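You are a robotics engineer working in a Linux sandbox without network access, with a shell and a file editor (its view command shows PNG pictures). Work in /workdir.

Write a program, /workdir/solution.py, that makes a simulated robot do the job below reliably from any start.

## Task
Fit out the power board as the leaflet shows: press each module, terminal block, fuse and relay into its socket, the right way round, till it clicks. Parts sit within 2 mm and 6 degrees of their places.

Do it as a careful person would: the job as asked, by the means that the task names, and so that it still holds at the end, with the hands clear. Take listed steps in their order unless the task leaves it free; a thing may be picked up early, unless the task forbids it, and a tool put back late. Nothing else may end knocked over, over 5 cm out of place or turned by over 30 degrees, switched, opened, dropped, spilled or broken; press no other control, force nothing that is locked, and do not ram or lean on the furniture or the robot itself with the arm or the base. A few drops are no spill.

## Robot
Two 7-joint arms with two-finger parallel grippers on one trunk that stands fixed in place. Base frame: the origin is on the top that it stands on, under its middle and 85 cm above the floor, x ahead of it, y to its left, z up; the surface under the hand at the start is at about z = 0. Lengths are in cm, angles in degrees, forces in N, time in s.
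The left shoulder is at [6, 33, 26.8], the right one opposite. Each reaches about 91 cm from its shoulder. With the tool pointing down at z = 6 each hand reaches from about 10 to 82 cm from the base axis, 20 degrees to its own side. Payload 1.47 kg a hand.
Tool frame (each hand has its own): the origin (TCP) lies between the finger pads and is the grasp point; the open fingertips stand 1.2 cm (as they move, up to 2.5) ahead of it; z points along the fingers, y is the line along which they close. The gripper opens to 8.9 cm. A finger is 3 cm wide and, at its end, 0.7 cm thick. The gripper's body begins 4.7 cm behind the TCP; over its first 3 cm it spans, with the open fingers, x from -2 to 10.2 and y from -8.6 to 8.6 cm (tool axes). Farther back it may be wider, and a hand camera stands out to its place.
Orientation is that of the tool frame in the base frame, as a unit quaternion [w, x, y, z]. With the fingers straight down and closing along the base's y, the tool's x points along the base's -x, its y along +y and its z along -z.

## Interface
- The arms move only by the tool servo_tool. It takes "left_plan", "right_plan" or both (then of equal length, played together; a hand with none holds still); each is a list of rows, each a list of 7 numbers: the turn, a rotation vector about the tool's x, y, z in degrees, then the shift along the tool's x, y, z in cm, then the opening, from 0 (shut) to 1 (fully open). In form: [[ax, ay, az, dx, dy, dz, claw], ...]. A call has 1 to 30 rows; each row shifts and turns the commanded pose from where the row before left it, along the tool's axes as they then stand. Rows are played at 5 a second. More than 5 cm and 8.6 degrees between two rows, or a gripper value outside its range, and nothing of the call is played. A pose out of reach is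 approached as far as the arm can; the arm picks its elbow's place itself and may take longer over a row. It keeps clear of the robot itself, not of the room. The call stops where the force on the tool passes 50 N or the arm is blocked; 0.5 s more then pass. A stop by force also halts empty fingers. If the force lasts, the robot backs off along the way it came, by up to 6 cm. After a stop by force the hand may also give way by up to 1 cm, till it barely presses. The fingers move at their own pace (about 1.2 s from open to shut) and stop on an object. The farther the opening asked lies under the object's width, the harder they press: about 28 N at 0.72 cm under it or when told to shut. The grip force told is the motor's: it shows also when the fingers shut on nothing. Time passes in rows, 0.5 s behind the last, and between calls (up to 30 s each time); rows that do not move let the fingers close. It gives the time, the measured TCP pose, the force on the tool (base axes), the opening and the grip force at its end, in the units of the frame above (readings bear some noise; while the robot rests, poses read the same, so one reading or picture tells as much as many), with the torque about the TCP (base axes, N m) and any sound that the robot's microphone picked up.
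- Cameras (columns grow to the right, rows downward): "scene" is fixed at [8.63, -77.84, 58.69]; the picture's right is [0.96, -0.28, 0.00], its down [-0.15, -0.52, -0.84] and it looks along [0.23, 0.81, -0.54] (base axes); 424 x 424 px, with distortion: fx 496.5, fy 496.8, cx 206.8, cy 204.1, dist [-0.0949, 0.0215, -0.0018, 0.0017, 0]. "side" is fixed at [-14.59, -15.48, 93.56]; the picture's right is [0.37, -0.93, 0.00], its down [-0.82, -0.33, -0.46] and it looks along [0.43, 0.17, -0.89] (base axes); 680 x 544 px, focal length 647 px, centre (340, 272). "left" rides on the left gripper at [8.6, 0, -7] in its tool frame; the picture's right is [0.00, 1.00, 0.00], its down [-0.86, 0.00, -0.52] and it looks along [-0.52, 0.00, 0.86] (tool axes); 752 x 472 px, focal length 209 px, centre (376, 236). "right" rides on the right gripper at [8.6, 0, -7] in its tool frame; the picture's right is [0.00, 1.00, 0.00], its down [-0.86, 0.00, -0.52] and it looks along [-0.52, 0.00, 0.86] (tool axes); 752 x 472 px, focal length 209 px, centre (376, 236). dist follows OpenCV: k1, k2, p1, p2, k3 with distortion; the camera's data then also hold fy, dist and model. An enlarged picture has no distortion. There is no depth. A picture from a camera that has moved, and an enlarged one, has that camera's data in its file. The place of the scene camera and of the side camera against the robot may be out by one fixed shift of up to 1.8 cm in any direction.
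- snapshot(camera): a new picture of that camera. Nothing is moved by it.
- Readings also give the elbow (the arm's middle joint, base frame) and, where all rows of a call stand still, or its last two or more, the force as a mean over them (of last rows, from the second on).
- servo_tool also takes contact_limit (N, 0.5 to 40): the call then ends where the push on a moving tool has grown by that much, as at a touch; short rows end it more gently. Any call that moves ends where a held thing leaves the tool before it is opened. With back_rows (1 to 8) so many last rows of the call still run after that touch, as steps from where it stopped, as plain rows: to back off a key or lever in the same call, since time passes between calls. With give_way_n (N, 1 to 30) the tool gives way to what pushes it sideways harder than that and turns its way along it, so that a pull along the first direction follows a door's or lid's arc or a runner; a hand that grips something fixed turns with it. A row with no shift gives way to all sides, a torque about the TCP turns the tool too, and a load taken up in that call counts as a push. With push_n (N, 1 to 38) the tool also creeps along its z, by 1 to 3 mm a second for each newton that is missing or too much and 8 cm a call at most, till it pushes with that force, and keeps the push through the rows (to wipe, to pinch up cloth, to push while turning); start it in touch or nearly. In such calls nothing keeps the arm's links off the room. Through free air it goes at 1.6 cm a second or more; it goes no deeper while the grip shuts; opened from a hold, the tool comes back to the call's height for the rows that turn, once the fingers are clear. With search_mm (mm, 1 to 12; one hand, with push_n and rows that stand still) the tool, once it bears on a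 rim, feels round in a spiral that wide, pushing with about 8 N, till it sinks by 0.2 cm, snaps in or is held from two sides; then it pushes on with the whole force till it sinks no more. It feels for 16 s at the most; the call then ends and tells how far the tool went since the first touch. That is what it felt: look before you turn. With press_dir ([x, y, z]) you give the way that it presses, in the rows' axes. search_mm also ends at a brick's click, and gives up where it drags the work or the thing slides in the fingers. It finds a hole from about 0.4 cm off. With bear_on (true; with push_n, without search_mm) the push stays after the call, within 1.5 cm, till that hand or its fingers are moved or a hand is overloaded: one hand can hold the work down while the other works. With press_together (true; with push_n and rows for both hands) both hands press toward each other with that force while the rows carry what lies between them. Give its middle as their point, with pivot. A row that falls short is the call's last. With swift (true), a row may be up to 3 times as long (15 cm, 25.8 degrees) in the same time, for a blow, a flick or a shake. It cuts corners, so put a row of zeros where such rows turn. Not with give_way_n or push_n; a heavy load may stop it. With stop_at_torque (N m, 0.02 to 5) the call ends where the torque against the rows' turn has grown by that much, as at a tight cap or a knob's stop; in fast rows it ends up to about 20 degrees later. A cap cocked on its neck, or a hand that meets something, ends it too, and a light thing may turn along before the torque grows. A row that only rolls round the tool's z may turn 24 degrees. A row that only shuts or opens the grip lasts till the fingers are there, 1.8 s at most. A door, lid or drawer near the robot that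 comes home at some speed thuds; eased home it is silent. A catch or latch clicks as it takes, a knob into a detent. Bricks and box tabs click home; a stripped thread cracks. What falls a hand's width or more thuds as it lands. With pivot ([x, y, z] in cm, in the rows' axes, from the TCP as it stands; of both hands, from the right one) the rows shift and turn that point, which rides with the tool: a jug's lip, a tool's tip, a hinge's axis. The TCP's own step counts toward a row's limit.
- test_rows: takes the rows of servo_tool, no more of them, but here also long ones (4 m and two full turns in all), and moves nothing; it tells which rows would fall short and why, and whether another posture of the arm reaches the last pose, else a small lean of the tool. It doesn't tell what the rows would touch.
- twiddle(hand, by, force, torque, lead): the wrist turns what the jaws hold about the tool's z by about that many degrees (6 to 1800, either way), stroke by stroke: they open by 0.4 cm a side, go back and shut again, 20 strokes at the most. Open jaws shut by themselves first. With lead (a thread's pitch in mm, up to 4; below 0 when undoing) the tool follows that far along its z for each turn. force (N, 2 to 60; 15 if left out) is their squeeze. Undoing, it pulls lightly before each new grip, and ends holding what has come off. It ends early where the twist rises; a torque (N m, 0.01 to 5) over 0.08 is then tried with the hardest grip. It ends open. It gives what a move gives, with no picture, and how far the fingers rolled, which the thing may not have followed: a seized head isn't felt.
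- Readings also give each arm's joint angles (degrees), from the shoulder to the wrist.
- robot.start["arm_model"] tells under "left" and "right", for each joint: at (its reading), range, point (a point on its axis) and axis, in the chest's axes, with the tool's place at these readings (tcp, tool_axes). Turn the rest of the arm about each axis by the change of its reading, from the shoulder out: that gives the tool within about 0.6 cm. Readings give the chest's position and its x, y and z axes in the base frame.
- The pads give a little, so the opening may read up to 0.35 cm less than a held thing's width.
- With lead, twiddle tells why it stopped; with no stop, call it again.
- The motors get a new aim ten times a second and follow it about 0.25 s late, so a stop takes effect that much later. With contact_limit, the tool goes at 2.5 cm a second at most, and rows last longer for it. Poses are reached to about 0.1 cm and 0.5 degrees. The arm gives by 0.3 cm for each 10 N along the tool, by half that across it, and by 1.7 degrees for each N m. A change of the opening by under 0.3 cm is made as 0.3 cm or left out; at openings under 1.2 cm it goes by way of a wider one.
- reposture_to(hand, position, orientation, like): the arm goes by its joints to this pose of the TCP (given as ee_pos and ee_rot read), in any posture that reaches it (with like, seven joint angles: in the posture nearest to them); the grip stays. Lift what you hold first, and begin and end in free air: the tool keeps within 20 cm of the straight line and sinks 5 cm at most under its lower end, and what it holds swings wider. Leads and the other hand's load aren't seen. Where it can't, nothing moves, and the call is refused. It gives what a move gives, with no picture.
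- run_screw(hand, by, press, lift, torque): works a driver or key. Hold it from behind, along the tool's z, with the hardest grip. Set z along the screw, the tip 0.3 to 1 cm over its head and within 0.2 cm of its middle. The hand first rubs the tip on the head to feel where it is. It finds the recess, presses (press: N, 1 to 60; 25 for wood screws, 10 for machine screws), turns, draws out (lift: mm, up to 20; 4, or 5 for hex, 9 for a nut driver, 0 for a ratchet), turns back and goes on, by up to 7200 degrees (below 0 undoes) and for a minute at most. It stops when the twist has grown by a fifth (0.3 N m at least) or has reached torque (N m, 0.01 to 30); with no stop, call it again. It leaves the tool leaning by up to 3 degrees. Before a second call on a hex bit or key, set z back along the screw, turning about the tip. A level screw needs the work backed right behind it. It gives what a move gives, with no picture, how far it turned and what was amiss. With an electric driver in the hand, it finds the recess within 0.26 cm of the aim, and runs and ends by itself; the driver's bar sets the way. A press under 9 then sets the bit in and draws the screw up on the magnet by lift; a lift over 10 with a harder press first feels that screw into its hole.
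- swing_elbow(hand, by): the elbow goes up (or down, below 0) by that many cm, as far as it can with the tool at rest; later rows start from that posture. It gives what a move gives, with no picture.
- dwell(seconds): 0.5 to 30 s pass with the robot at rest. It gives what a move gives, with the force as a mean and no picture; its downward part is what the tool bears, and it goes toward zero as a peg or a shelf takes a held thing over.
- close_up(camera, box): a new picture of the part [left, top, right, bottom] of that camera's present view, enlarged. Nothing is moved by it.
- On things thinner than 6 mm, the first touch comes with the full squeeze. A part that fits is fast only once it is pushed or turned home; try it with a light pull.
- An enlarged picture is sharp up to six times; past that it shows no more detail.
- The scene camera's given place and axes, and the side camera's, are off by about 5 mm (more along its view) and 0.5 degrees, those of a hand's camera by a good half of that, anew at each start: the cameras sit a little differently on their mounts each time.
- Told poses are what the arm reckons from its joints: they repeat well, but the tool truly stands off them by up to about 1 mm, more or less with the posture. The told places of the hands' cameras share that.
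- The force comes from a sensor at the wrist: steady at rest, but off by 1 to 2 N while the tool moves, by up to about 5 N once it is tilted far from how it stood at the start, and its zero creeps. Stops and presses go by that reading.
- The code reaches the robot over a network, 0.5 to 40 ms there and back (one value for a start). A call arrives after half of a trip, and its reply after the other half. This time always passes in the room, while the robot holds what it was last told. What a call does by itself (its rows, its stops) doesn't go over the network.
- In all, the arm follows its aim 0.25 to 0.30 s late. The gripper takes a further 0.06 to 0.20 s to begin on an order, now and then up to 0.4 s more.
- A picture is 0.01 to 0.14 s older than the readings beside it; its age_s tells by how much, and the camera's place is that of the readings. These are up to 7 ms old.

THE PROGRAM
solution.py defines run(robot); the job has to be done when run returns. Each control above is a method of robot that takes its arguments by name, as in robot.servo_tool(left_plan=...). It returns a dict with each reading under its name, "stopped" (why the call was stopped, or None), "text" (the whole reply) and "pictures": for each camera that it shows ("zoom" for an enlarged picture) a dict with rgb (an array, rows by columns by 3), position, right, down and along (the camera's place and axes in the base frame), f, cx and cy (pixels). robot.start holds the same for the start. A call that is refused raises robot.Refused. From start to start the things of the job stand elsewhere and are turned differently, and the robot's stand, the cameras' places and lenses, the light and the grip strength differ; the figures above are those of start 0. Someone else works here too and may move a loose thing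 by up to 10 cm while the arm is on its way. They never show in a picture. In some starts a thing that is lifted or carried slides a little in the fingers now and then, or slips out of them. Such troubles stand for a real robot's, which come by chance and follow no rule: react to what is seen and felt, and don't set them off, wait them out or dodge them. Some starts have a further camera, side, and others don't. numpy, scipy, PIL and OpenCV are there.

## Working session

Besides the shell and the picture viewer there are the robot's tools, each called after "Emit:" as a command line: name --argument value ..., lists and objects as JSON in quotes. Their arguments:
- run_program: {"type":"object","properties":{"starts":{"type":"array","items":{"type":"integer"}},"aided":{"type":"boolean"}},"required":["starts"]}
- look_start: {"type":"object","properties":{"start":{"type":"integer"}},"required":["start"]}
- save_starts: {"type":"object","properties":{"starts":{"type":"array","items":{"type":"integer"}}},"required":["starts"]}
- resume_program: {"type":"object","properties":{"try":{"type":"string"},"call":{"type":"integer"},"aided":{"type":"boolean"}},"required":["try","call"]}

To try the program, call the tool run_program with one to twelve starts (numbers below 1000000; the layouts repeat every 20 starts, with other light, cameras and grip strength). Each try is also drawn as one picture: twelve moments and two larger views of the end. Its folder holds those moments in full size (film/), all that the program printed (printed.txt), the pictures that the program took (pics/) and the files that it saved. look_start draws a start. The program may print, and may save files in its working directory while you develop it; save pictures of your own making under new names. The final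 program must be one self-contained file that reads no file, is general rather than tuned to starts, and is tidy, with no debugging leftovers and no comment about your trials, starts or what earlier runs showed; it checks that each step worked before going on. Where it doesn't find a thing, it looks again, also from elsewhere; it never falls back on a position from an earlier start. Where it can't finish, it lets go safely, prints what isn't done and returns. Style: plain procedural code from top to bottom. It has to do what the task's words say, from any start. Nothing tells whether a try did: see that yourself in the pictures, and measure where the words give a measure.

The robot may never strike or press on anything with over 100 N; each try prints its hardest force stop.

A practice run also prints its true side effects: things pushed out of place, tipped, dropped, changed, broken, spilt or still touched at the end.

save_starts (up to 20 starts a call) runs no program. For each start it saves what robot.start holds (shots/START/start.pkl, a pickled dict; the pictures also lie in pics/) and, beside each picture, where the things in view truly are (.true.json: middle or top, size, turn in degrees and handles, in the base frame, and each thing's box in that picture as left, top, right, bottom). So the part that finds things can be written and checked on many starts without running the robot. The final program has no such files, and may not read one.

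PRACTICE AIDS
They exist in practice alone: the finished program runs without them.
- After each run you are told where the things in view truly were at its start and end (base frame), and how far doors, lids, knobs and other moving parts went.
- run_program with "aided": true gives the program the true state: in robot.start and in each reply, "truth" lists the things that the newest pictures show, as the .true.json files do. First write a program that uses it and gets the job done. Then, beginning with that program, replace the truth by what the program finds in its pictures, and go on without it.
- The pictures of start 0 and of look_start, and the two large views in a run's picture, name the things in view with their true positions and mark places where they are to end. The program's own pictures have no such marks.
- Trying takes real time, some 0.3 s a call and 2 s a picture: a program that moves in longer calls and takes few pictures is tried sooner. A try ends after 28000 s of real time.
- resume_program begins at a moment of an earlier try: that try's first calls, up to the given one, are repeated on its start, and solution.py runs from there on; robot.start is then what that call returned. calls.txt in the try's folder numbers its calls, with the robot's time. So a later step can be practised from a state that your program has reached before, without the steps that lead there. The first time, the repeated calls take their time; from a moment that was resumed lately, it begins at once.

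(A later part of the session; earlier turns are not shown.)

```bash
cd /workdir && cat src/f_move.py src/g_board.py
```

```text
# ---------------------------------------------------------------- moving

NOMINAL_MOUNT = shift(8.6, 0, -7.03) @ turn(y=-31.165) @ turn(z=90)
REST = np.array([10, -42, -42, 129, -27, 87, 0.0])
TRAVEL_GAP = 1.5
OUT_OF_REACH = "out of reach"


class Setback(Exception):
    """A step did not work out; the part is looked for and tried again."""


def set_up(robot):
    """The record of all that is known about the robot and the bench."""
    cell = Record(robot=robot, now=robot.start, arms=[], site=None, board=None, board_lost=True, parts=parts_list(), loose=[], failed=[],
                  random=np.random.default_rng(0), bench=solids_of([block(150, 150, (-9, 15), None), block((36, 150), 150, (-9, 22), None)]))
    for name, side in (("right", -1), ("left", 1)):
        model = robot.start["arm_model"][name]
        arm = Record(name=name, side=side, shoulder=np.add(model["point"][1], robot.start["chest position"]),
                     signs=np.array([round(model["axis"][0][2]), 1] * 4)[:7], opening=WIDEST, asked=WIDEST, load=None,
                     mount=NOMINAL_MOUNT, zero=np.zeros(7), white=np.ones(3))
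        arm.aim, arm.at_rest = reckoned(cell, arm), arm_solids(arm, REST, WIDEST)
        arm.eye_bias = told_tool(robot.start["pictures"][name])[:3, 3] - arm.aim[:3, 3]
        cell.arms.append(arm)
    cell.arms[0].other, cell.arms[1].other = cell.arms[::-1]
    cell.stand, cell.berth = stand_solids(cell.arms), berth_solids(cell.arms)
    return cell


def reading(cell, arm, name):
    return np.array(cell.now[f"{arm.name}_{name}"], float)


def reckoned(cell, arm):
    """The tool's pose as the arm reckons it."""
    w, x, y, z = reading(cell, arm, "ee_rot")
    return pose(Rotation.from_quat([x, y, z, w]).as_matrix(), reading(cell, arm, "ee_pos"))


def tool(cell, arm):
    return true_tool(arm, reckoned(cell, arm), reading(cell, arm, "joint angles"), arm.zero)


def aim(cell, arm):
    """Where the tool was last sent."""
    return tool(cell, arm) @ inverse(reckoned(cell, arm)) @ arm.aim


def told_tool(picture):
    """The tool's pose that goes with the place told for a hand camera."""
    axes = Rotation.from_matrix(np.array([picture["right"], picture["down"], picture["along"]]).T).as_matrix()
    return pose(axes, picture["position"]) @ inverse(NOMINAL_MOUNT)


def note_loss(cell, arm):
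    if "left the tool" in (cell.now["stopped"] or ""):
        arm.load = None


def glide(cell, arm, goal, step=4.0, **options):
    """Takes the tool straight to goal. Returns why it stopped short, or None."""
    start, goal = arm.aim, reckoned(cell, arm) @ inverse(tool(cell, arm)) @ goal
    way, twist = goal[:3, 3] - start[:3, 3], turn_vector(start[:3, :3].T @ goal[:3, :3])
    count = int(np.clip(np.ceil(max(np.linalg.norm(way) / step, np.linalg.norm(twist) / 8)), 1, 30))
    rows = [[*twist / count, *way / count @ (start @ turn(*twist * k / count))[:3, :3], arm.asked / WIDEST] for k in range(count)]
    cell.now = cell.robot.servo_tool(**{arm.name + "_plan": np.array(rows).tolist()}, **options)
    stopped = cell.now["stopped"] or (OUT_OF_REACH if OUT_OF_REACH in cell.now["text"] else None)
    arm.aim = reckoned(cell, arm) if stopped else goal
    note_loss(cell, arm)
    if stopped and "on the row's line" in stopped:
        share = np.clip((arm.aim[:3, 3] - start[:3, 3]) @ way / (way @ way + 1e-9), 0, 1)
        arm.aim = shift(*way * share) @ start @ turn(*twist * share)
    if apart(arm.aim, reckoned(cell, arm))[0] > 0.3 and np.linalg.norm(reading(cell, arm, "wrist_force")) < 3:
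        arm.aim = reckoned(cell, arm)
    return stopped


def move(cell, arm, goal, step=4.0, **options):
    stopped = glide(cell, arm, goal, step, **options)
    if stopped:
        raise Setback(f"the {arm.name} hand did not get where it was sent: {stopped}")


def set_fingers(cell, arm, opening):
    """Opens or shuts the fingers and returns the width at which they came to rest."""
    arm.asked = float(np.clip(opening, 0, WIDEST))
    cell.now = cell.robot.servo_tool(**{arm.name + "_plan": [[0, 0, 0, 0, 0, 0, arm.asked / WIDEST]]})
    arm.opening = max(float(reading(cell, arm, "opening")), 0.0)
    return arm.opening


def settle(cell, seconds=0.5):
    cell.now = cell.robot.dwell(seconds=seconds)


def fixed_solids(cell):
    return np.concatenate([cell.bench] + [placed(cell.board @ part.seat, part.kind.solids) for part in cell.parts if part.fitted])


def surroundings(cell, arm, with_other=True):
    """The solids that a travelling arm has to stay clear of."""
    solids = [fixed_solids(cell), cell.stand, solids_of([block(150, 150, (-9, LOOSE_PARTS_HEIGHT), None)])]
    if with_other:
        solids.append(arm_solids(arm.other, reading(cell, arm.other, "joint angles"), arm.other.opening))
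        solids.append(as_solids(moved(tool(cell, arm.other), load_balls(arm.other))))
    return np.concatenate(solids)


def load_balls(arm):
    """A ball around what the hand holds, in the tool's frame."""
    if arm.load is None:
        return np.zeros((1, 4))
    return np.array([[*carry(arm.load.in_hand, arm.load.kind.middle), arm.load.kind.radius]])


def travel_balls(arm):
    return np.concatenate([hand_shape(round(arm.opening, 1)).coarse, load_balls(arm)])


def awkwardness(arm, postures):
    """Counts against an elbow that is low, folded or stretched, a wrist turned over and joints near their ends."""
    elbow_height = link_frames(arm, postures)[1][2][:, 2] - arm.shoulder[2]
    spare = np.minimum(postures - JOINT_LOW, JOINT_HIGH - postures)
    return (0.25 * np.maximum(0, 24 - elbow_height) + 0.15 * np.maximum(0, 22 - spare).sum(1)
            + 0.04 * np.maximum(0, abs(postures[:, [0, 2, 4]]) - 85).sum(1)
            + 0.2 * np.maximum(0, 60 - postures[:, 3]) + np.maximum(0, postures[:, 3] - 138) * np.where(postures[:, 5] < 20, 0.5, 0.2))


def effort(arm, postures, near):
    change = abs(postures - near) * [1, 1, 1, 1, 1, 1, 0.5]
    return awkwardness(arm, postures) + 0.012 * change.sum(1) + 0.015 * change.max(1, initial=0)


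def free_postures(arm, T, solids, near):
    """The postures for T that keep the arm clear, the best first, and what each costs when coming from near."""
    postures = postures_for(arm, T)
    if len(postures):
        clearance = arm_gaps(arm, postures, solids)
        postures, clearance = postures[clearance > TRAVEL_GAP], clearance[clearance > TRAVEL_GAP]
    if not len(postures):
        return np.zeros((0, 7)), np.zeros(0)
    cost = effort(arm, postures, near) + 0.6 * (4 - clearance)
    return postures[cost.argsort()], np.sort(cost)


def way_gap(arm, start, end, solids, ceiling=np.inf):
    """The least clearance while the joints go straight from start to end; none if the tool rises over the ceiling."""
    postures = np.linspace(start, end, int(abs(end - start).sum() / 12) + 3)
    axes, origins = link_frames(arm, postures)
    if origins[6][:, 2].max() > ceiling:
        return -1.0
    balls = travel_balls(arm)
    centres = origins[6][:, None] + balls[:, :3] @ axes[6].transpose(0, 2, 1)
    swept = np.concatenate([centres, np.broadcast_to(balls[:, 3:], centres.shape[:2] + (1,))], -1)
    return min(gaps(swept, solids).min(), arm_gaps(arm, postures, solids).min())


def find_route(cell, arm, start, end, solids):
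    """Postures that lead from start to end through free air, or None. A held part is kept low."""
    needed = min(TRAVEL_GAP, way_gap(arm, start, start, solids), way_gap(arm, end, end, solids)) - 0.3
    first, last = tool_at(arm, start)[:3, 3], tool_at(arm, end)[:3, 3]
    ceiling = max(first[2], last[2]) + (5 if arm.load else 25)
    if way_gap(arm, start, end, solids, ceiling) > needed:
        return [end]
    branches = [[start]], [[end]]
    for attempt in range(400):
        share, scatter = cell.random.uniform(0.1, 0.9), min(3 + attempt / 4, 35)
        via = np.clip(start + share * (end - start) + cell.random.normal(0, scatter, 7), JOINT_LOW + 8, JOINT_HIGH - 8)
        place = first + share * (last - first) + cell.random.normal([0, 0, 2], 2 + scatter / 4)
        on_the_line = postures_for(arm, pose(tool_at(arm, via)[:3, :3], place))
        if attempt % 4 < 3 and len(on_the_line):
            via = on_the_line[abs(on_the_line - via).sum(1).argmin()]
        if way_gap(arm, via, via, solids) < 2.5:
            continue
        links = []
        for grown in branches:
            nearest = grown[:1] + sorted(grown[1:], key=lambda branch: abs(branch[-1] - via).sum())[:2]
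            links.append(next((branch for branch in nearest if way_gap(arm, branch[-1], via, solids, ceiling + attempt / 8) > needed), None))
        if all(links):
            return links[0][1:] + [via] + links[1][::-1]
        for grown, link in zip(branches, links):
            if link:
                grown.append(link + [via])
    return None


def legs(arm, start, end):
    """Postures along the straight way of the joints, so close together that the robot has no cause to choose another."""
    postures = np.linspace(start, end, 13)
    path = link_frames(arm, postures)[1][6]
    strays = np.linalg.norm(path - np.linspace(path[0], path[-1], 13), axis=1).max() > 12
    if strays or path[:, 2].min() < path[[0, -1], 2].min() - 3 or abs(end - start).max() > 150:
        return legs(arm, start, postures[6]) + legs(arm, postures[6], end)
    return [end]


def swing(cell, arm, posture, halvings=4):
    """One leg of a journey. What the robot will not do in one go is done in halves. Returns whether the arm got there."""
    T = tool_at(arm, posture)
    x, y, z, w = Rotation.from_matrix(T[:3, :3]).as_quat().tolist()
    try:
        cell.now = cell.robot.reposture_to(hand=arm.name, position=T[:3, 3].tolist(), orientation=[w, x, y, z], like=posture.tolist())
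    except cell.robot.Refused:
        if not halvings:
            return arm.load is not None and not glide(cell, arm, tool_at(arm, posture + arm.zero))
        halfway = (reading(cell, arm, "joint angles") + posture) / 2
        return swing(cell, arm, halfway, halvings - 1) and swing(cell, arm, posture, halvings - 1)
    arm.aim = reckoned(cell, arm) if cell.now["stopped"] else T
    note_loss(cell, arm)
    if cell.now["stopped"]:
        raise Setback(f"the {arm.name} arm was stopped on its way: {cell.now['stopped']}")
    return True


def travel(cell, arm, posture, solids):
    """Takes the arm to a posture through free air. Returns whether it got there."""
    route = find_route(cell, arm, reading(cell, arm, "joint angles"), posture, solids)
    return route is not None and all(swing(cell, arm, leg) for via in route for leg in legs(arm, reading(cell, arm, "joint angles"), via))


def visit(cell, arm, poses, near=None, worst=40.0, gap=0.3):
    """Travels to the handiest of the poses that leave the hand this gap, in a posture no more awkward than worst. Returns whether it got there."""
    solids, options, tried = surroundings(cell, arm), [], []
    for T in poses:
        if gaps(moved(T, travel_balls(arm)), solids).min() > gap:
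            postures, costs = free_postures(arm, T, solids, reading(cell, arm, "joint angles") if near is None else near)
            options += [(cost, q) for cost, q, awkward in zip(costs, postures, awkwardness(arm, postures)) if awkward < worst]
    for _, posture in sorted(options, key=lambda option: option[0]):
        if len(tried) < 5 and all(abs(posture - earlier).max() > 25 for earlier in tried):
            tried.append(posture)
            if travel(cell, arm, posture - arm.zero, solids):
                return True
    return False


def parked(cell, arm):
    return abs(reading(cell, arm, "joint angles") - REST).max() < 4


def park(cell, arm):
    """Takes a hand out of the way, up and to its own side."""
    if not parked(cell, arm) and not any(travel(cell, arm, REST, surroundings(cell, arm)) for _ in range(3)):
        raise Setback(f"the {arm.name} arm finds no way to its resting place")


# ---------------------------------------------------------------- looking

def look(cell, arm, target, half):
    """A picture by the hand's camera that shows at least half cm to each side of target."""
    wide = cell.robot.start["pictures"][arm.name]
    size = np.array(wide["rgb"].shape[1::-1], float)
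    pixel, depth = project(Record(eye=tool(cell, arm) @ arm.mount, f=wide["f"], centre=size / 2), np.asarray(target, float))
    reach = size / 2 / np.clip(size[1] / 2 * depth / (wide["f"] * half), 1.0, 6.0)
    pixel = np.clip(pixel, reach, size - reach)
    picture = cell.robot.close_up(camera=arm.name, box=[*map(float, pixel - reach), *map(float, pixel + reach)])["pictures"]["zoom"]
    joints = reading(cell, arm, "joint angles")
    T = true_tool(arm, shift(*-arm.eye_bias) @ told_tool(picture), joints, arm.zero)
    return Record(image=cv2.GaussianBlur(picture["rgb"].astype(np.float32), (0, 0), 0.8) / arm.white.astype(np.float32),
                  tool=T, joints=joints, eye=T @ arm.mount, f=picture["f"], centre=np.array([picture["cx"], picture["cy"]]) - 0.5,
                  blockers=[(hand_shape(round(arm.opening, 1)).model, T)], shadowless=False)


def viewing_poses(arm, target, bearing, slant, distance):
    """Tool poses from which the camera sees target past the fingers, looking toward bearing at a slant from the vertical."""
    sight = (turn(z=bearing) @ turn(y=-slant))[:3, :3] @ [0, 0, -1]
    poses = []
    for yaw in range(0, 360, 30):
        upright = turn(z=yaw) @ DOWN
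        x, _, z = upright[:3, :3].T @ sight
        axes = (upright @ turn(y=arctan(x, z) - np.clip(arctan(x, z), -26, 6)))[:3, :3]
        poses.append(pose(axes, target - distance * sight - axes @ arm.mount[:3, 3]))
    return poses


# ---------------------------------------------------------------- finding the board, and how each camera sits on its hand

def chroma(image):
    """Colour without brightness."""
    level = image.mean(-1, keepdims=True)
    return (image - level) / (level + 6)


def top_view(view, height, corner, size, scale):
    """The picture laid onto a level plane (rows along x, columns along y), and where it shows that plane."""
    xs, ys = np.meshgrid(*(corner[k] + np.arange(int(size[k] * scale)) / scale for k in (0, 1)), indexing="ij")
    points = np.stack([xs, ys, np.full(xs.shape, height)], -1)
    coarse = points[::4, ::4]
    unseen = hidden(view, coarse.reshape(-1, 3)).reshape(coarse.shape[:2]).astype(np.uint8)
    unseen = cv2.resize(cv2.dilate(unseen, np.ones((3, 3))), xs.shape[::-1], interpolation=cv2.INTER_NEAREST)
    return sample(view.image, project(view, points)[0]), unseen == 0


def board_in(cell, view):
    """The board's pose in a picture from above and how well the picture confirms it."""
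    corner, scale, reach = np.array([-5.0, -60.0]), 3, 42
    image, seen = top_view(view, -TABLE, corner, (75, 120), scale)
    green = np.where(seen, np.clip(chroma(image) @ [-0.5, 1, -0.5], 0, 0.2) - 0.1, 0).astype(np.float32)
    grid = np.stack([*np.meshgrid(*[np.arange(-reach, reach + 1) / scale] * 2, indexing="ij"), np.full((2 * reach + 1,) * 2, 5.0)], -1)
    box = first_hit(BOARD, grid.reshape(-1, 3), np.broadcast_to([0, 0, -1.0], (grid.size // 3, 3)))[0].reshape(grid.shape[:2])
    rim = (box < 0) & (cv2.dilate((box >= 0).astype(np.uint8), np.ones((11, 11))) > 0)
    pattern = ((box == 0).astype(np.float32) - rim - 0.5 * (box > 0)).astype(np.float32)
    yaws = np.arange(0, 360, 5.0)
    match = np.array([cv2.filter2D(green, -1, cv2.warpAffine(pattern, cv2.getRotationMatrix2D((reach, reach), yaw, 1), pattern.shape),
                                   borderType=cv2.BORDER_CONSTANT) for yaw in yaws])
    fits = []
    for _ in range(3):
        k, row, column = np.unravel_index(match.argmax(), match.shape)
        match[:, max(row - 30, 0):row + 30, max(column - 30, 0):column + 30] = -np.inf
        guess = shift(*corner + np.array([row, column]) / scale, -TABLE) @ turn(z=yaws[k])
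        for T in (guess, guess @ turn(z=180)):
            covered = Record(**{**vars(view), "blockers": view.blockers + fitted_covers(cell, T)})
            fits.append(fit_pose(BOARD, T, [covered], (1, 1, 0.6, 0.3, 0.3, 4), (0.8, 0.5, 0.3, 0.2, 0.1)))
    return max(fits, key=lambda fit: fit[1])


def set_white(arm, view):
    """Takes the camera's colour cast from the bright part of a picture of the bench."""
    colours = view.image[::4, ::4].reshape(-1, 3)
    level = colours.mean(1)
    bright = (level > np.percentile(level, 45)) & (colours.max(1) < 245)
    cast = np.median(colours[bright] / level[bright, None], axis=0)
    arm.white = arm.white * cast
    view.image /= cast


def fitted_covers(cell, board):
    return [(part.kind.model, board @ part.seat) for part in cell.parts if part.fitted]


def place_board(cell, board, site):
    """Notes where the board is. The site is where it stood at first, and with it all else on the bench."""
    cell.board, cell.site, cell.bench, cell.board_lost = board, site, bench_solids(site, board), False


def find_board(cell):
    """Looks for the board from above, at the start or after it has been moved."""
    arm = cell.arms[0]
    park(cell, arm.other)
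    for x, y in ((28, -6), (28, 8), (26, -20), (34, 0), (20, -8)):
        if visit(cell, arm, [shift(x, y, 28) @ DOWN]):
            settle(cell)
            view = look(cell, arm, (x, y, 0), 24)
            set_white(arm, view)
            board, support = board_in(cell, view)
            if support > 0.42 and cell.site is None:
                return place_board(cell, board, board)
            if support > 0.42:
                view = look(cell, arm, board[:3, 3], 11)
                level = shift(*board[:2, 3], cell.site[2, 3]) @ turn(z=arctan(board[1, 0], board[0, 0]))
                view.blockers += fitted_covers(cell, level)
                return place_board(cell, fit_pose(BOARD, level, [view], (0.5, 0.5, 0, 0, 0, 2), (0.5, 0.3, 0.2, 0.1, 0.05))[0], cell.site)
    raise Setback("the power board is not to be seen")


def board_about(view, guess):
    """The board's pose in a picture by a camera that may sit a good way off its told place, and the support for it."""
    fits = []
    for x, y in sorted(itertools.product((0, 1.1, -1.1, 2.2, -2.2), repeat=2), key=np.linalg.norm):
        fits.append(fit_pose(BOARD, shift(x, y) @ guess, [view], (1, 1, 1, 2, 2, 2), (0.8, 0.6, 0.5, 0.4, 0.3, 0.2, 0.12, 0.06, 0.03)))
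        if fits[-1][1] > 0.55:
            break
    return max(fits, key=lambda fit: fit[1])


def board_sightings(cell, arm):
    """Views of the board from several sides and in unlike postures, each with the board's pose as it shows there."""
    park(cell, arm.other)
    middle, sightings = cell.board[:3, 3], []
    for yaw, sideways, forward, elbow in ((0, 0, 0, 0), (0, 0, 32, 0), (0, 28, -18, -40), (90, 0, 30, 40), (90, 0, -25, 0),
                                          (180, 0, -28, 40), (180, 25, 10, -60)):
        near = reading(cell, arm, "joint angles") + elbow * np.array([1, 0, -1, 0, 0, 0, 0])
        for share, aside in ((1, 0), (1, 35), (0.6, 0), (0.6, 35)):
            axes = turn(z=arm.side * (yaw + aside)) @ DOWN @ turn(x=arm.side * sideways * share) @ turn(y=forward * share)
            if visit(cell, arm, [shift(*middle) @ axes @ shift(*-arm.mount[:3, 3] - [-4, 0, back]) for back in (22, 25)], near, 8, 1.0):
                settle(cell)
                if not sightings:
                    set_white(arm, look(cell, arm, middle, 20))
                view = look(cell, arm, middle, 8)
                board, support = board_about(view, cell.board)
                sightings += [(view, board)] if support > 0.42 else []
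                break
    if len(sightings) < 3:
        raise Setback(f"the {arm.name} camera does not get a clear look at the board")
    return sightings


def calibrate(cell):
    """Learns where the board is, how each camera sits on its hand and how far each joint is off its reading."""
    sightings = [board_sightings(cell, arm) for arm in cell.arms]
    level = shift(*cell.board[:3, 3]) @ turn(z=arctan(cell.board[1, 0], cell.board[0, 0]))
    corners = np.array(list(itertools.product((-5, 5), (-7, 7), (0,))))

    def unpack(x):
        board = shift(*x[:3]) @ level @ turn(z=x[3])
        return board, [(NOMINAL_MOUNT @ shift(*y[:3]) @ turn(*y[3:6]), y[6:]) for y in x[4:].reshape(2, 13)]

    def misses(x):
        board, settings = unpack(x)
        found = [x / ([2, 2, 2, 4] + ([0.4] * 6 + [0.15] * 7) * 2)]
        for arm, (mount, zero), seen in zip(cell.arms, settings, sightings):
            for view, shown in seen:
                lens = Record(eye=true_tool(arm, view.tool, view.joints, zero) @ mount, f=view.f, centre=view.centre)
                pixels, depth = project(lens, carry(board, corners))
                found.append(((pixels - project(view, carry(shown, corners))[0]) * depth[:, None] / view.f / 0.025).ravel())
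        return np.concatenate(found)

    board, settings = unpack(least_squares(misses, np.zeros(30), loss="soft_l1", f_scale=2.0).x)
    place_board(cell, board, board)
    for arm, (mount, zero) in zip(cell.arms, settings):
        arm.mount, arm.zero = mount, zero
```

```bash
cd /workdir && cat src/h_search.py src/i_find.py
```

```text
# ---------------------------------------------------------------- working out a part's pose from pictures

MAP_SCALE, MAP_HALF, BINS = 24, 4.5, 12
MAP_SIZE = int(2 * MAP_HALF * MAP_SCALE)
SQUARE_TURNS = Rotation.create_group("O").as_matrix()
SIGHTS = np.array([[np.cos(2.39996 * k) * np.sqrt(1 - z * z), np.sin(2.39996 * k) * np.sqrt(1 - z * z), z]
                   for k, z in enumerate(np.linspace(-0.997, 0.997, 300))])


def describe(name, blocks, paint, handles, cut, top, overlap=0.0):
    """All that is known beforehand about one kind of part.

    handles are the boxes by which it can be gripped, each with the axis that the fingers close along. When it passes from
    hand to hand, the second hand gets what is above the height cut. top is the height at which it is pressed from above.
    overlap is how far the fingertips can reach down beside its socket. A score of sure in one picture leaves little doubt.
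    """
    model = build_model(blocks)
    low, high = model.low.min(0), model.high.max(0)
    corners = np.array([[(b.low, b.high)[side][axis] for axis, side in enumerate(sides)]
                        for b in blocks for sides in itertools.product((0, 1), repeat=3)])
    hull, middle, body = ConvexHull(corners), (low + high) / 2, (model.low[0] + model.high[0]) / 2
    normals, offsets = hull.equations[:, :3], hull.equations[:, 3]
    radius = np.linalg.norm(corners - middle, axis=1).max()
    feet = body - normals * (normals @ body + offsets)[:, None]
    return Record(name=name, blocks=blocks, model=model, solids=solids_of(blocks), paint=paint, middle=middle, body=body, pins=-low[2],
                  corners=corners[hull.vertices], radius=radius, sure=max(3.0, 1.05 * radius ** 2), templates=None,
                  rests_on=normals[(feet @ normals.T + offsets).max(1) < 1e-3], handles=handles, cut=cut, top=top, overlap=overlap,
                  either_way="fuse" in name)


def paint_evidence(image):
    """For each pixel and paint, from -1 to 1, how much the pixel's colour speaks for that paint rather than for the bench."""
    tint, level = chroma(image), image.mean(-1)
    strength = np.linalg.norm(tint, axis=-1)
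    shade = np.log((level + 6) / (np.percentile(level, 70) + 6))
    plain = np.clip(1.6 - strength / 0.2, -1, 0)
    layers = []
    for name, colour in PAINTS.items():
        wanted = chroma(np.array(colour, float))
        if name in ("black", "hole"):
            layers.append(np.clip(-0.5 - 0.8 * shade, -0.5, 0.5) + plain)
        elif name == "white":
            layers.append(np.clip(0.6 + shade, -1, 0.4) + plain)
        elif np.linalg.norm(wanted) < 0.1:
            layers.append(plain)
        else:
            along = tint @ unit(wanted)
            astray = np.sqrt(np.maximum(strength ** 2 - along ** 2, 0))
            layers.append(np.clip((along - 1.3 * astray) / np.linalg.norm(wanted) * 5 - (2.5 if name == "yellow" else 1.6), -1, 1))
    return np.array(layers, np.float32)


def edge_evidence(image):
    """For each pixel and direction, from 0 to 1, how clearly an edge runs that way."""
    logged = np.log(image + 8)
    dx, dy = (cv2.Sobel(logged, cv2.CV_32F, k, 1 - k, scale=1 / 8) for k in (1, 0))
    angles = np.arange(BINS, dtype=np.float32) * np.pi / BINS
    slopes = np.array([abs(dy * np.cos(a) - dx * np.sin(a)).max(-1) for a in angles])
    steepest = slopes.max(0) + 1e-6
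    return steepest ** 2 / (steepest ** 2 + max(0.03, 3 * np.median(steepest)) ** 2) * (slopes / steepest) ** 10


def evidence_about(view, target):
    """A view turned to face target, with its evidence for edges and paints in three degrees of sharpness."""
    origin = view.eye[:3, 3]
    distance, ahead = np.linalg.norm(target - origin), unit(target - origin)
    right = unit(np.cross(view.eye[:3, 1], ahead))
    lens = Record(eye=pose(np.array([right, np.cross(ahead, right), ahead]).T, origin), f=MAP_SCALE * distance,
                  centre=np.full(2, MAP_SIZE / 2), view=view)
    steps = np.arange(2 * MAP_SIZE) / 2 - 0.25
    points = origin + distance * rays(lens, np.stack(np.meshgrid(steps, steps), -1))
    lens.image = cv2.resize(sample(view.image, project(view, points)[0]), (MAP_SIZE, MAP_SIZE), interpolation=cv2.INTER_AREA)
    edges, paints = edge_evidence(lens.image), paint_evidence(lens.image)
    lens.maps = []
    for slack in (5, 2, 0.8):
        disc = cv2.getStructuringElement(cv2.MORPH_ELLIPSE, (2 * int(slack) + 1,) * 2)
        spread = np.array([cv2.GaussianBlur(cv2.dilate(layer, disc), (0, 0), 0.7 * slack) for layer in edges])
        blurred = np.array([cv2.GaussianBlur(layer, (0, 0), 0.6 * slack) for layer in paints])
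        maps = np.concatenate([spread - 0.25 - 0.5 * spread.mean(0), blurred])
        maps[:, [0, -1]] = maps[:, :, [0, -1]] = -0.3
        lens.maps.append(maps.astype(np.float32))
    return lens


def template(kind, eye, count=None):
    """Points on a part as seen from eye: place, way along the edge (none inside a face), paint and weight."""
    point, along, _, inner, _ = silhouette(kind.model, eye)
    ahead = unit(kind.middle - eye)
    length = 0.12 * np.linalg.norm(np.cross(along, ahead), axis=1) * np.where(inner == PAINT_INDEX["gold"], 0.3, 1)
    right = unit(np.cross(ahead, [0.3, 0.5, 0.8]))
    steps = np.linspace(-kind.radius, kind.radius, 26 if count else 60)
    sight = kind.middle - eye + (steps[:, None, None] * right + steps[:, None] * np.cross(ahead, right)).reshape(-1, 3)
    box, reach = first_hit(kind.model, eye, sight)
    met = box >= 0
    area = np.full(met.sum(), (steps[1] - steps[0]) ** 2 * 1.4)
    rows = [np.c_[point, along, inner, length], np.c_[eye + sight[met] * reach[met, None], 0 * sight[met], kind.model.paint[box[met]], area]]
    if count:
        for k, some in enumerate(rows):
            total = some[:, 7].cumsum()
            rows[k] = some[np.searchsorted(total, (np.arange(count) + 0.5) / count * total[-1])]
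            rows[k][:, 7] = total[-1] / count
    return np.concatenate(rows).astype(np.float32)


def match(lens, sharpness, rows, turns, origins):
    """What each template row adds to the score, for many poses at once."""
    axes = (turns.transpose(0, 2, 1) @ lens.eye[:3, :3]).astype(np.float32)
    q = rows[..., :3] @ axes + ((origins - lens.eye[:3, 3]) @ lens.eye[:3, :3]).astype(np.float32)[:, None]
    way = rows[..., 3:6] @ axes
    column, row = (np.clip(np.float32(lens.f) * q[..., k] / q[..., 2] + (MAP_SIZE / 2 + 0.5), 0, MAP_SIZE - 1).astype(np.int32) for k in (0, 1))
    direction = (np.arctan2(way[..., 1], way[..., 0]) * (BINS / np.pi) + (BINS + 0.5)).astype(np.int32) % BINS
    layer = np.where(rows[..., 3:6].any(-1), direction, BINS + rows[..., 6].astype(np.int32))
    return lens.maps[sharpness].ravel()[(layer * MAP_SIZE + row) * MAP_SIZE + column] * rows[..., 7]


def rough_scores(kind, lenses, sharpness, turns, middles):
    if kind.templates is None:
        kind.templates = np.array([template(kind, kind.middle + 22 * sight, 40) for sight in SIGHTS])
    scores = np.zeros(len(turns))
    for first in range(0, len(turns), 1000):
        some = slice(first, first + 1000)
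        for lens in lenses:
            sight = np.einsum("nj,njk->nk", lens.eye[:3, 3] - middles[some], turns[some])
            rows = kind.templates[(sight @ SIGHTS.T).argmax(1)]
            scores[some] += match(lens, sharpness, rows, turns[some], middles[some] - turns[some] @ kind.middle).sum(1)
    return scores


def shown_rows(kind, lens, T):
    rows = template(kind, carry(inverse(T), lens.eye[:3, 3]))
    return rows[~hidden(lens.view, carry(T, rows[:, :3]))]


def exact_score(kind, lens, T):
    """How well a view bears out a pose: in all, by the edges alone, and the length of those edges."""
    rows = shown_rows(kind, lens, T)
    gains, edges = match(lens, 2, rows[None], T[None, :3, :3], T[None, :3, 3])[0], rows[:, 3:6].any(1)
    return gains.sum(), gains[edges].sum(), rows[edges, 7].sum()


def on_board(cell, points, margin=0.3):
    return (abs(carry(inverse(cell.board), points)[..., :2]) < np.add((5.9, 9.2), margin)).all(-1)


def ground(cell, points):
    """The height of whatever a loose part would lie on at these points."""
    above = carry(inverse(cell.site), points * [1, 1, 0] + [0, 0, 20])
    height = 20 - first_hit(GROUND, above, np.broadcast_to([0, 0, -1.0], above.shape))[1]
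    return np.where(on_board(cell, points, 0), cell.board[2, 3], height)


def climb(cell, kind, lenses, turns, middles):
    """Improves many guesses side by side, dropping the poorer ones as the evidence gets sharper."""
    for sharpness, keep, angle, step in ((0, 400, 10, 0.2), (0, 250, 8, 0.15), (0, 150, 6, 0.12), (1, 100, 5, 0.09), (1, 60, 4, 0.07),
                                         (1, 40, 3, 0.05), (1, 40, 2, 0.03)):
        best = np.argsort(-rough_scores(kind, lenses, sharpness, turns, middles))[:keep]
        shake = cell.random.normal(size=(len(best), 16, 6)) * (np.arange(16) > 0)[:, None] * cell.random.uniform(0.3, 1.3, (len(best), 16, 1))
        turns = Rotation.from_rotvec(shake[..., :3].reshape(-1, 3) * angle, degrees=True).as_matrix() @ turns[best].repeat(16, 0)
        middles = middles[best].repeat(16, 0) + shake[..., 3:].reshape(-1, 3) * step
        scores = rough_scores(kind, lenses, sharpness, turns, middles).reshape(-1, 16)
        best = (scores.argmax(1) + 16 * np.arange(len(scores)))[np.argsort(-scores.max(1))]
        turns, middles = turns[best], middles[best]
    return [pose(rot, middle - rot @ kind.middle) for rot, middle in zip(turns, middles)]


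def alike(kind, A, B):
    distance, angle = apart(A @ shift(*kind.middle), B @ shift(*kind.middle))
    return distance < 0.4 and (angle < 20 or kind.either_way and apart(A @ turn(z=180), B)[1] < 20)


def aligned(kind, view, T):
    """The view shifted by the little that its arm's reading is off, so that it shows the part at T."""
    seen, _ = fit_pose(kind.model, T, [view], (0.03, 0.03, 0.03, 0, 0, 0), (0.12, 0.08, 0.05, 0.03))
    return Record(**{**vars(view), "eye": shift(*T[:3, 3] - seen[:3, 3]) @ view.eye})


def pose_in(cell, kind, views, target, radius):
    """The likeliest pose of a part that lies within radius of target, how well it fits, and its lead over other poses."""
    lenses = [evidence_about(view, target) for view in views]
    count = int(8000 + 8000 * radius ** 2)
    lying = np.concatenate([[np.eye(3)] * 12, SQUARE_TURNS])[cell.random.integers(36, size=count)]
    lying[::4] = Rotation.random(len(lying[::4]), random_state=cell.random).as_matrix()
    turns = about_z(cell.random.uniform(0, 360, count)) @ lying
    middles = target + cell.random.uniform(-radius, radius, (count, 3))
    middles[:, 2] = ground(cell, middles) - (turns[:, 2] @ (kind.corners - kind.middle).T).min(1)
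    return best_of(cell, kind, views, lenses, distinct(kind, climb(cell, kind, lenses, turns, middles), 3))


def best_of(cell, kind, views, lenses, guesses):
    """Weighs the guesses, and the first one's look-alikes, against each other."""
    twins = [guesses[0] @ shift(*kind.body) @ pose(rot) @ shift(*-kind.body) for rot in SQUARE_TURNS]
    rivals = np.array(twins + guesses)
    rivals = distinct(kind, climb(cell, kind, lenses, rivals[:, :3, :3], rivals[:, :3, :3] @ kind.middle + rivals[:, :3, 3]), 5)
    depth = 0.2 if len(views) > 1 else 0.03
    fits = []
    for T in rivals:
        if len(views) > 1 and not fits:
            views = [aligned(kind, view, T) for view in views]
            lenses = [evidence_about(view, carry(T, kind.middle)) for view in views]
        T = fit_pose(kind.model, T, views, (0.2, 0.2, depth, 6, 6, 6))[0]
        fits.append((*np.sum([exact_score(kind, lens, T) for lens in lenses], axis=0), T))
    score, by_edges, length, best = max(fits, key=lambda fit: fit[0])
    second = max([other for other, _, _, T in fits if not alike(kind, T, best)], default=0)
    return Record(kind=kind, pose=best, score=score, lead=score - second, merit=min(by_edges, score) / max(length, 4 * len(views)))


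def track(cell, kind, views, T, spreads, axes=np.eye(3)):
    """Finds a part again close to T, and tells how well the last view shows it there.

    Each of spreads is a way in which the part may have moved, the likeliest first: how far along the axes and how much
    about them. It counts as having stayed, or as having moved in the likelier way, unless another pose is clearly better.
    """
    frame, spreads, best = pose(axes, carry(T, kind.middle)), np.array(spreads, float), None
    lenses = [evidence_about(view, frame[:3, 3]) for view in views]
    terms = [(kind.model, view, lambda x: nudged(T, x, frame)) for view in views]
    for spread in [0 * spreads[0], *spreads]:
        x = np.zeros(6)
        for sharpness, narrowing in ((0, 1.3), (0, 0.7), (1, 0.5), (1, 0.25), (2, 0.12), (2, 0.06)) * int(spread.any()):
            tries = x + cell.random.normal(size=(500, 6)) * spread * narrowing * (np.arange(500) > 0)[:, None]
            turns = Rotation.from_rotvec(tries[:, 3:] @ axes.T, degrees=True).as_matrix() @ T[:3, :3]
            origins = frame[:3, 3] + tries[:, :3] @ axes.T - turns @ kind.middle
            scores = -0.06 * ((tries / (spread + 1e-9)) ** 2).sum(1)
            for lens in lenses:
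                rows = shown_rows(kind, lens, nudged(T, x, frame))
                scores += match(lens, sharpness, rows[None, rows[:, 3:6].any(1)], turns, origins).sum(1)
            x = tries[scores.argmax()]
        found = nudged(T, fit_edges(terms, x, np.minimum(spreads.max(0), [0.03] * 3 + [1] * 3), (0.06, 0.04, 0.03, 0.015))[0], frame)
        _, by_edges, length = np.array([exact_score(kind, lens, found) for lens in lenses]).T
        if best is None or by_edges.sum() > best[0] + 0.12 + 0.09 * abs(best[0]):
            best = by_edges.sum(), found, by_edges[-1] / max(length[-1], 2)
    return best[1:]


def distinct(kind, poses, count):
    kept = []
    for T in poses:
        if len(kept) < count and not any(alike(kind, T, other) for other in kept):
            kept.append(T)
    return kept


GROUND = build_model([block(150, 150, (-9, TABLE), "bench", edges=False), block(9.1, 25, (-9, MAT_TOP), "bench", edges=False),
                      block(about(-4.8, 0.3), about(17.8, 6.3), (-9, FOAM_TOP - 0.65), "bench")], 3)
COVER = build_model([block(9.0, 24.9, (-9, MAT_TOP - 0.15), "bench"), block(about(-4.8, 0.75), about(17.8, 6.25), (-9, FOAM_TOP - 0.05), "bench")], 9)
CONTROLLER = describe("controller module", controller_blocks(), "blue",
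                      [(1, block(1.9, 0.905, (0, 0.41), None)), (0, block((-2.07, 2.15), 0.9, (0.25, 0.45), None))], -0.1, 0.525, 0.18)
DRIVER = describe("driver module", driver_blocks(), "purple",
                  [(0, block(0.455, 0.45, (0.5, 1.4), None)), (1, block(0.455, 0.45, (0.5, 1.4), None)),
                   (0, block(1.185, 0.785, (0.25, 0.41), None)), (1, block(1.0, 0.785, (0.2, 0.41), None))], 0.82, 1.4)
TERMINALS = {poles: describe(f"{size} terminal block", terminal_blocks(poles), "green",
                             [(axis, terminal_blocks(poles)[0]) for axis in (0, 1)], 0.6, 1.21) for poles, size in ((4, "large"), (2, "small"))}
FUSES = {colour: describe(f"{colour} blade fuse", fuse_blocks(colour), colour,
                          [(0, block(0.25, 0.93, (0, 1.235), None)), (1, block(0.22, 0.93, (0, 1.235), None))], 0.78, 1.235) for colour in FUSE_SEATS}
RELAY = describe("plug-in relay", relay_blocks(), "black", [(axis, relay_blocks()[0]) for axis in (0, 1)], 1.3, 2.49)
KINDS = [CONTROLLER, DRIVER, *TERMINALS.values(), *FUSES.values(), RELAY]


def parts_list():
    """What goes where, in the leaflet's order."""
    places = [(CONTROLLER, CONTROLLER_SEAT), (DRIVER, DRIVER_SEAT)] + [(TERMINALS[poles], TERMINAL_SEATS[poles]) for poles in TERMINALS]
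    places += [(FUSES[colour], seat) for colour, seat in FUSE_SEATS.items()] + [(RELAY, seat) for seat in RELAY_SEATS]
    return [Record(kind=kind, seat=shift(*seat), fitted=False, shifted=False) for kind, seat in places]


# ---------------------------------------------------------------- finding the parts

LOOK_ALIKES = {"black": ("hole",), "yellow": ("gold",)}


def patches(cell, view, paint):
    """Places where a picture from above shows a patch of this paint that is no part of the board or the bench."""
    image = cv2.resize(view.image, None, fx=1 / 3, fy=1 / 3, interpolation=cv2.INTER_AREA)
    origin = view.eye[:3, 3]
    sight = rays(view, 3 * np.stack(np.meshgrid(*map(np.arange, image.shape[1::-1])), -1) + 1)
    scale = view.f / 3 / origin[2]
    known = np.full(image.shape[:2], -1)
    for model, T in [(BOARD, cell.board)] + [(part.kind.model, cell.board @ part.seat) for part in cell.parts if part.fitted]:
        box = first_hit(model, carry(inverse(T), origin), sight.reshape(-1, 3) @ T[:3, :3])[0].reshape(known.shape)
        known = np.where(box >= 0, model.paint[box], known)
    own = np.isin(known, [PAINT_INDEX[name] for name in (paint, *LOOK_ALIKES.get(paint, ()))])
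    level = np.log(image.mean(-1) + 6)
    ring = [np.array([[1, 0, 3.2 * scale * np.cos(a)], [0, 1, 3.2 * scale * np.sin(a)]]) for a in np.arange(12) * np.pi / 6]
    around = np.sort([cv2.warpAffine(cv2.blur(level, (5, 5)), way, level.shape[::-1], borderMode=cv2.BORDER_REPLICATE) for way in ring], axis=0)
    if paint == "black":
        evidence = np.clip(around[4] - level - 0.2, 0, 2) ** 2 * (np.linalg.norm(chroma(image), axis=-1) < 0.3)
    else:
        evidence = np.clip(paint_evidence(image)[PAINT_INDEX[paint]] + 0.3, 0, 1)
    if paint == "green":
        evidence[(cv2.dilate((known >= 0).astype(np.uint8), np.ones((7, 7))) > 0) & (level < around[6] + 0.25)] = 0
    evidence[cv2.dilate(own.astype(np.uint8), np.ones((5, 5))) > 0] = 0
    smooth = cv2.GaussianBlur(evidence.astype(np.float32), (0, 0), (1.0 if paint == "black" else 0.6) * scale)
    rows, columns = np.nonzero((smooth == cv2.dilate(smooth, np.ones((int(2.5 * scale) | 1,) * 2))) & (smooth > 0.07))
    found = []
    for row, column in sorted(zip(rows, columns), key=lambda place: -smooth[place]):
        way = sight[row, column] / sight[row, column, 2]
        place = origin + way * (1.5 - origin[2])
        place = origin + way * (ground(cell, place[None])[0] + (2.0 if paint == "black" else 0.7) - origin[2])
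        line = np.c_[origin + way * (np.arange(3.5, 20)[:, None] - origin[2]), np.zeros(17)]
        if place[0] > -4 and gaps(line, np.concatenate([cell.bench, cell.stand])).min() > 0 and not hidden(view, place[None] + [0, 0, 0.5])[0]:
            found.append(place)
    return found[:5]


def middle_of(thing):
    return carry(thing.pose, thing.kind.middle)


def bench_view(cell, arm, target, half):
    view = look(cell, arm, target, half)
    view.blockers.append((COVER, cell.site))
    return view


def wanted(cell, kind):
    return sum(part.kind is kind and not part.fitted for part in cell.parts)


def rank(cell, thing):
    """The board is full of things that look like parts, so what seems to lie on it comes last."""
    return thing.score * (0.4 if on_board(cell, middle_of(thing)) else 1)


def scan(cell, y, yaw, kind_on_board=None):
    """Looks down on the strip of the bench about y and notes the loose parts there."""
    arm = cell.arms[int(y > 0)]
    park(cell, arm.other)
    upright = turn(z=arm.side * yaw) @ DOWN @ turn(y=8)
    if not visit(cell, arm, [shift(x, y, 35) @ upright @ shift(*-arm.mount[:3, 3]) for x in (13 + yaw / 20, 16, 19, 23)], worst=8):
        return
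    settle(cell)
    found = [thing for thing in cell.loose if abs(middle_of(thing)[1] - y) > 12]
    for x in (10, cell.board[0, 3] + 2):
        view = bench_view(cell, arm, (x, y, 0), 11.5 if yaw % 180 == 0 else 15)
        for kind in KINDS:
            for place in patches(cell, view, kind.paint) if wanted(cell, kind) else ():
                if kind is kind_on_board or not on_board(cell, place):
                    found.append(pose_in(cell, kind, [view], place, 1.6 if kind is RELAY else 0.9))
    cell.loose = []
    for thing in sorted(found, key=lambda thing: -rank(cell, thing)):
        room = [np.linalg.norm((middle_of(thing) - middle_of(other))[:2]) - 0.7 * max(thing.kind.radius, other.kind.radius) for other in cell.loose]
        if thing.score > thing.kind.sure / 4 and min(room, default=1) > 0:
            cell.loose.append(thing)


def next_viewpoint(cell, target, sights, slant):
    """Takes a camera to where it sees target from a new side. Returns its arm, or None."""
    options = []
    for arm, bearing in itertools.product(cell.arms, range(0, 360, 30)):
        sight = (turn(z=bearing) @ turn(y=-slant))[:3, :3] @ [0, 0, -1]
        line = np.c_[target - sight * np.arange(4.0, 20)[:, None], np.zeros(16)]
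        novelty = min([np.degrees(np.arccos(min(sight @ other, 1))) for other in sights], default=60)
        if novelty > 25 and gaps(line, np.concatenate([cell.bench, cell.stand])).min() > 1:
            poses = viewing_poses(arm, target, bearing, slant, 20)
            costs = [effort(arm, postures_for(arm, T), reading(cell, arm, "joint angles")).min(initial=99) for T in poses]
            options.append((min(costs) - 0.08 * min(novelty, 55) + 2 * (not parked(cell, arm.other)), arm, poses))
    for _, arm, poses in sorted(options, key=lambda option: option[0])[:8]:
        park(cell, arm.other)
        if visit(cell, arm, poses, worst=8, gap=TRAVEL_GAP):
            settle(cell)
            return arm
    return None


def at_rest(cell, kind, T):
    """The pose with the small errors taken out that would have the part tilt on level ground, or float over it."""
    faces = kind.rests_on @ T[:3, :3].T
    tilt = np.degrees(np.cross(faces[faces[:, 2].argmin()], [0, 0, -1]))
    middle = shift(*carry(T, kind.middle))
    for guess in ([middle @ turn(*tilt) @ inverse(middle) @ T] if faces[:, 2].min() < -0.997 else []) + [T]:
        corners = carry(guess, kind.corners)
        afloat = corners[:, 2] - ground(cell, corners)
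        if abs(afloat.min()) < 0.2 and (guess is T or (afloat < afloat.min() + 0.02).sum() > 2):
            return shift(z=-afloat.min()) @ guess
    return T


def inspect(cell, thing):
    """Looks at a loose part from several sides till it is plain what it is and how it lies. Returns that, or None."""
    cell.loose = [other for other in cell.loose if other is not thing]
    target, views, best = middle_of(thing), [], None
    for slant in (35, 35, 50, 55, 50):
        arm = next_viewpoint(cell, target, [unit(target - view.eye[:3, 3]) for view in views], slant)
        if arm is None:
            continue
        views.append(bench_view(cell, arm, target, thing.kind.radius + 1.8))
        if len(views) > 1:
            best = max((pose_in(cell, kind, views, target, 0.9) for kind in KINDS if kind.paint == thing.kind.paint and wanted(cell, kind)),
                       key=lambda found: found.score)
            if best.merit < 0.1 or best.lead > 2:
                break
    if best is None or best.merit < 0.2:
        return None
    best.pose, best.score = at_rest(cell, best.kind, best.pose), best.score / len(views)
    cell.loose.append(best)
    return best


def find(cell, part, afresh):
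    """Finds a loose part of the right kind, looking first where it was last seen. Returns it with its pose, or None."""
    kind, middle = part.kind, cell.board[1, 3]
    strips = sorted(middle + np.array([-30, -11, 11, 30]), key=lambda strip: abs(strip - part.last_seen))
    plan = [(part.last_seen, 0, kind if abs(part.last_seen - middle) < 10 else None)]
    plan += [(strip, 0, None) for strip in strips if abs(strip - part.last_seen) > 4] + [(middle, 0, kind)]
    plan += [(middle + offset, 90, kind) for offset in (0, -20, 20, -40, 40, -58)]
    tried = []
    for strip in plan if afresh else [None] + plan:
        if strip:
            scan(cell, *strip)
        for thing in sorted([thing for thing in cell.loose if thing.kind.paint == kind.paint],
                            key=lambda thing: (thing.kind is not kind, -rank(cell, thing)))[:3]:
            doubtful = thing.kind is not kind or thing.score < kind.sure
            if not (doubtful and strip in [None] + plan[:4]) and all(np.linalg.norm(middle_of(thing) - place) > 1.5 for place in tried):
                tried += [middle_of(thing)] if strip else []
                found = inspect(cell, thing)
                if found and found.kind is kind:
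                    part.last_seen = middle_of(found)[1]
                    return found
    return None
```

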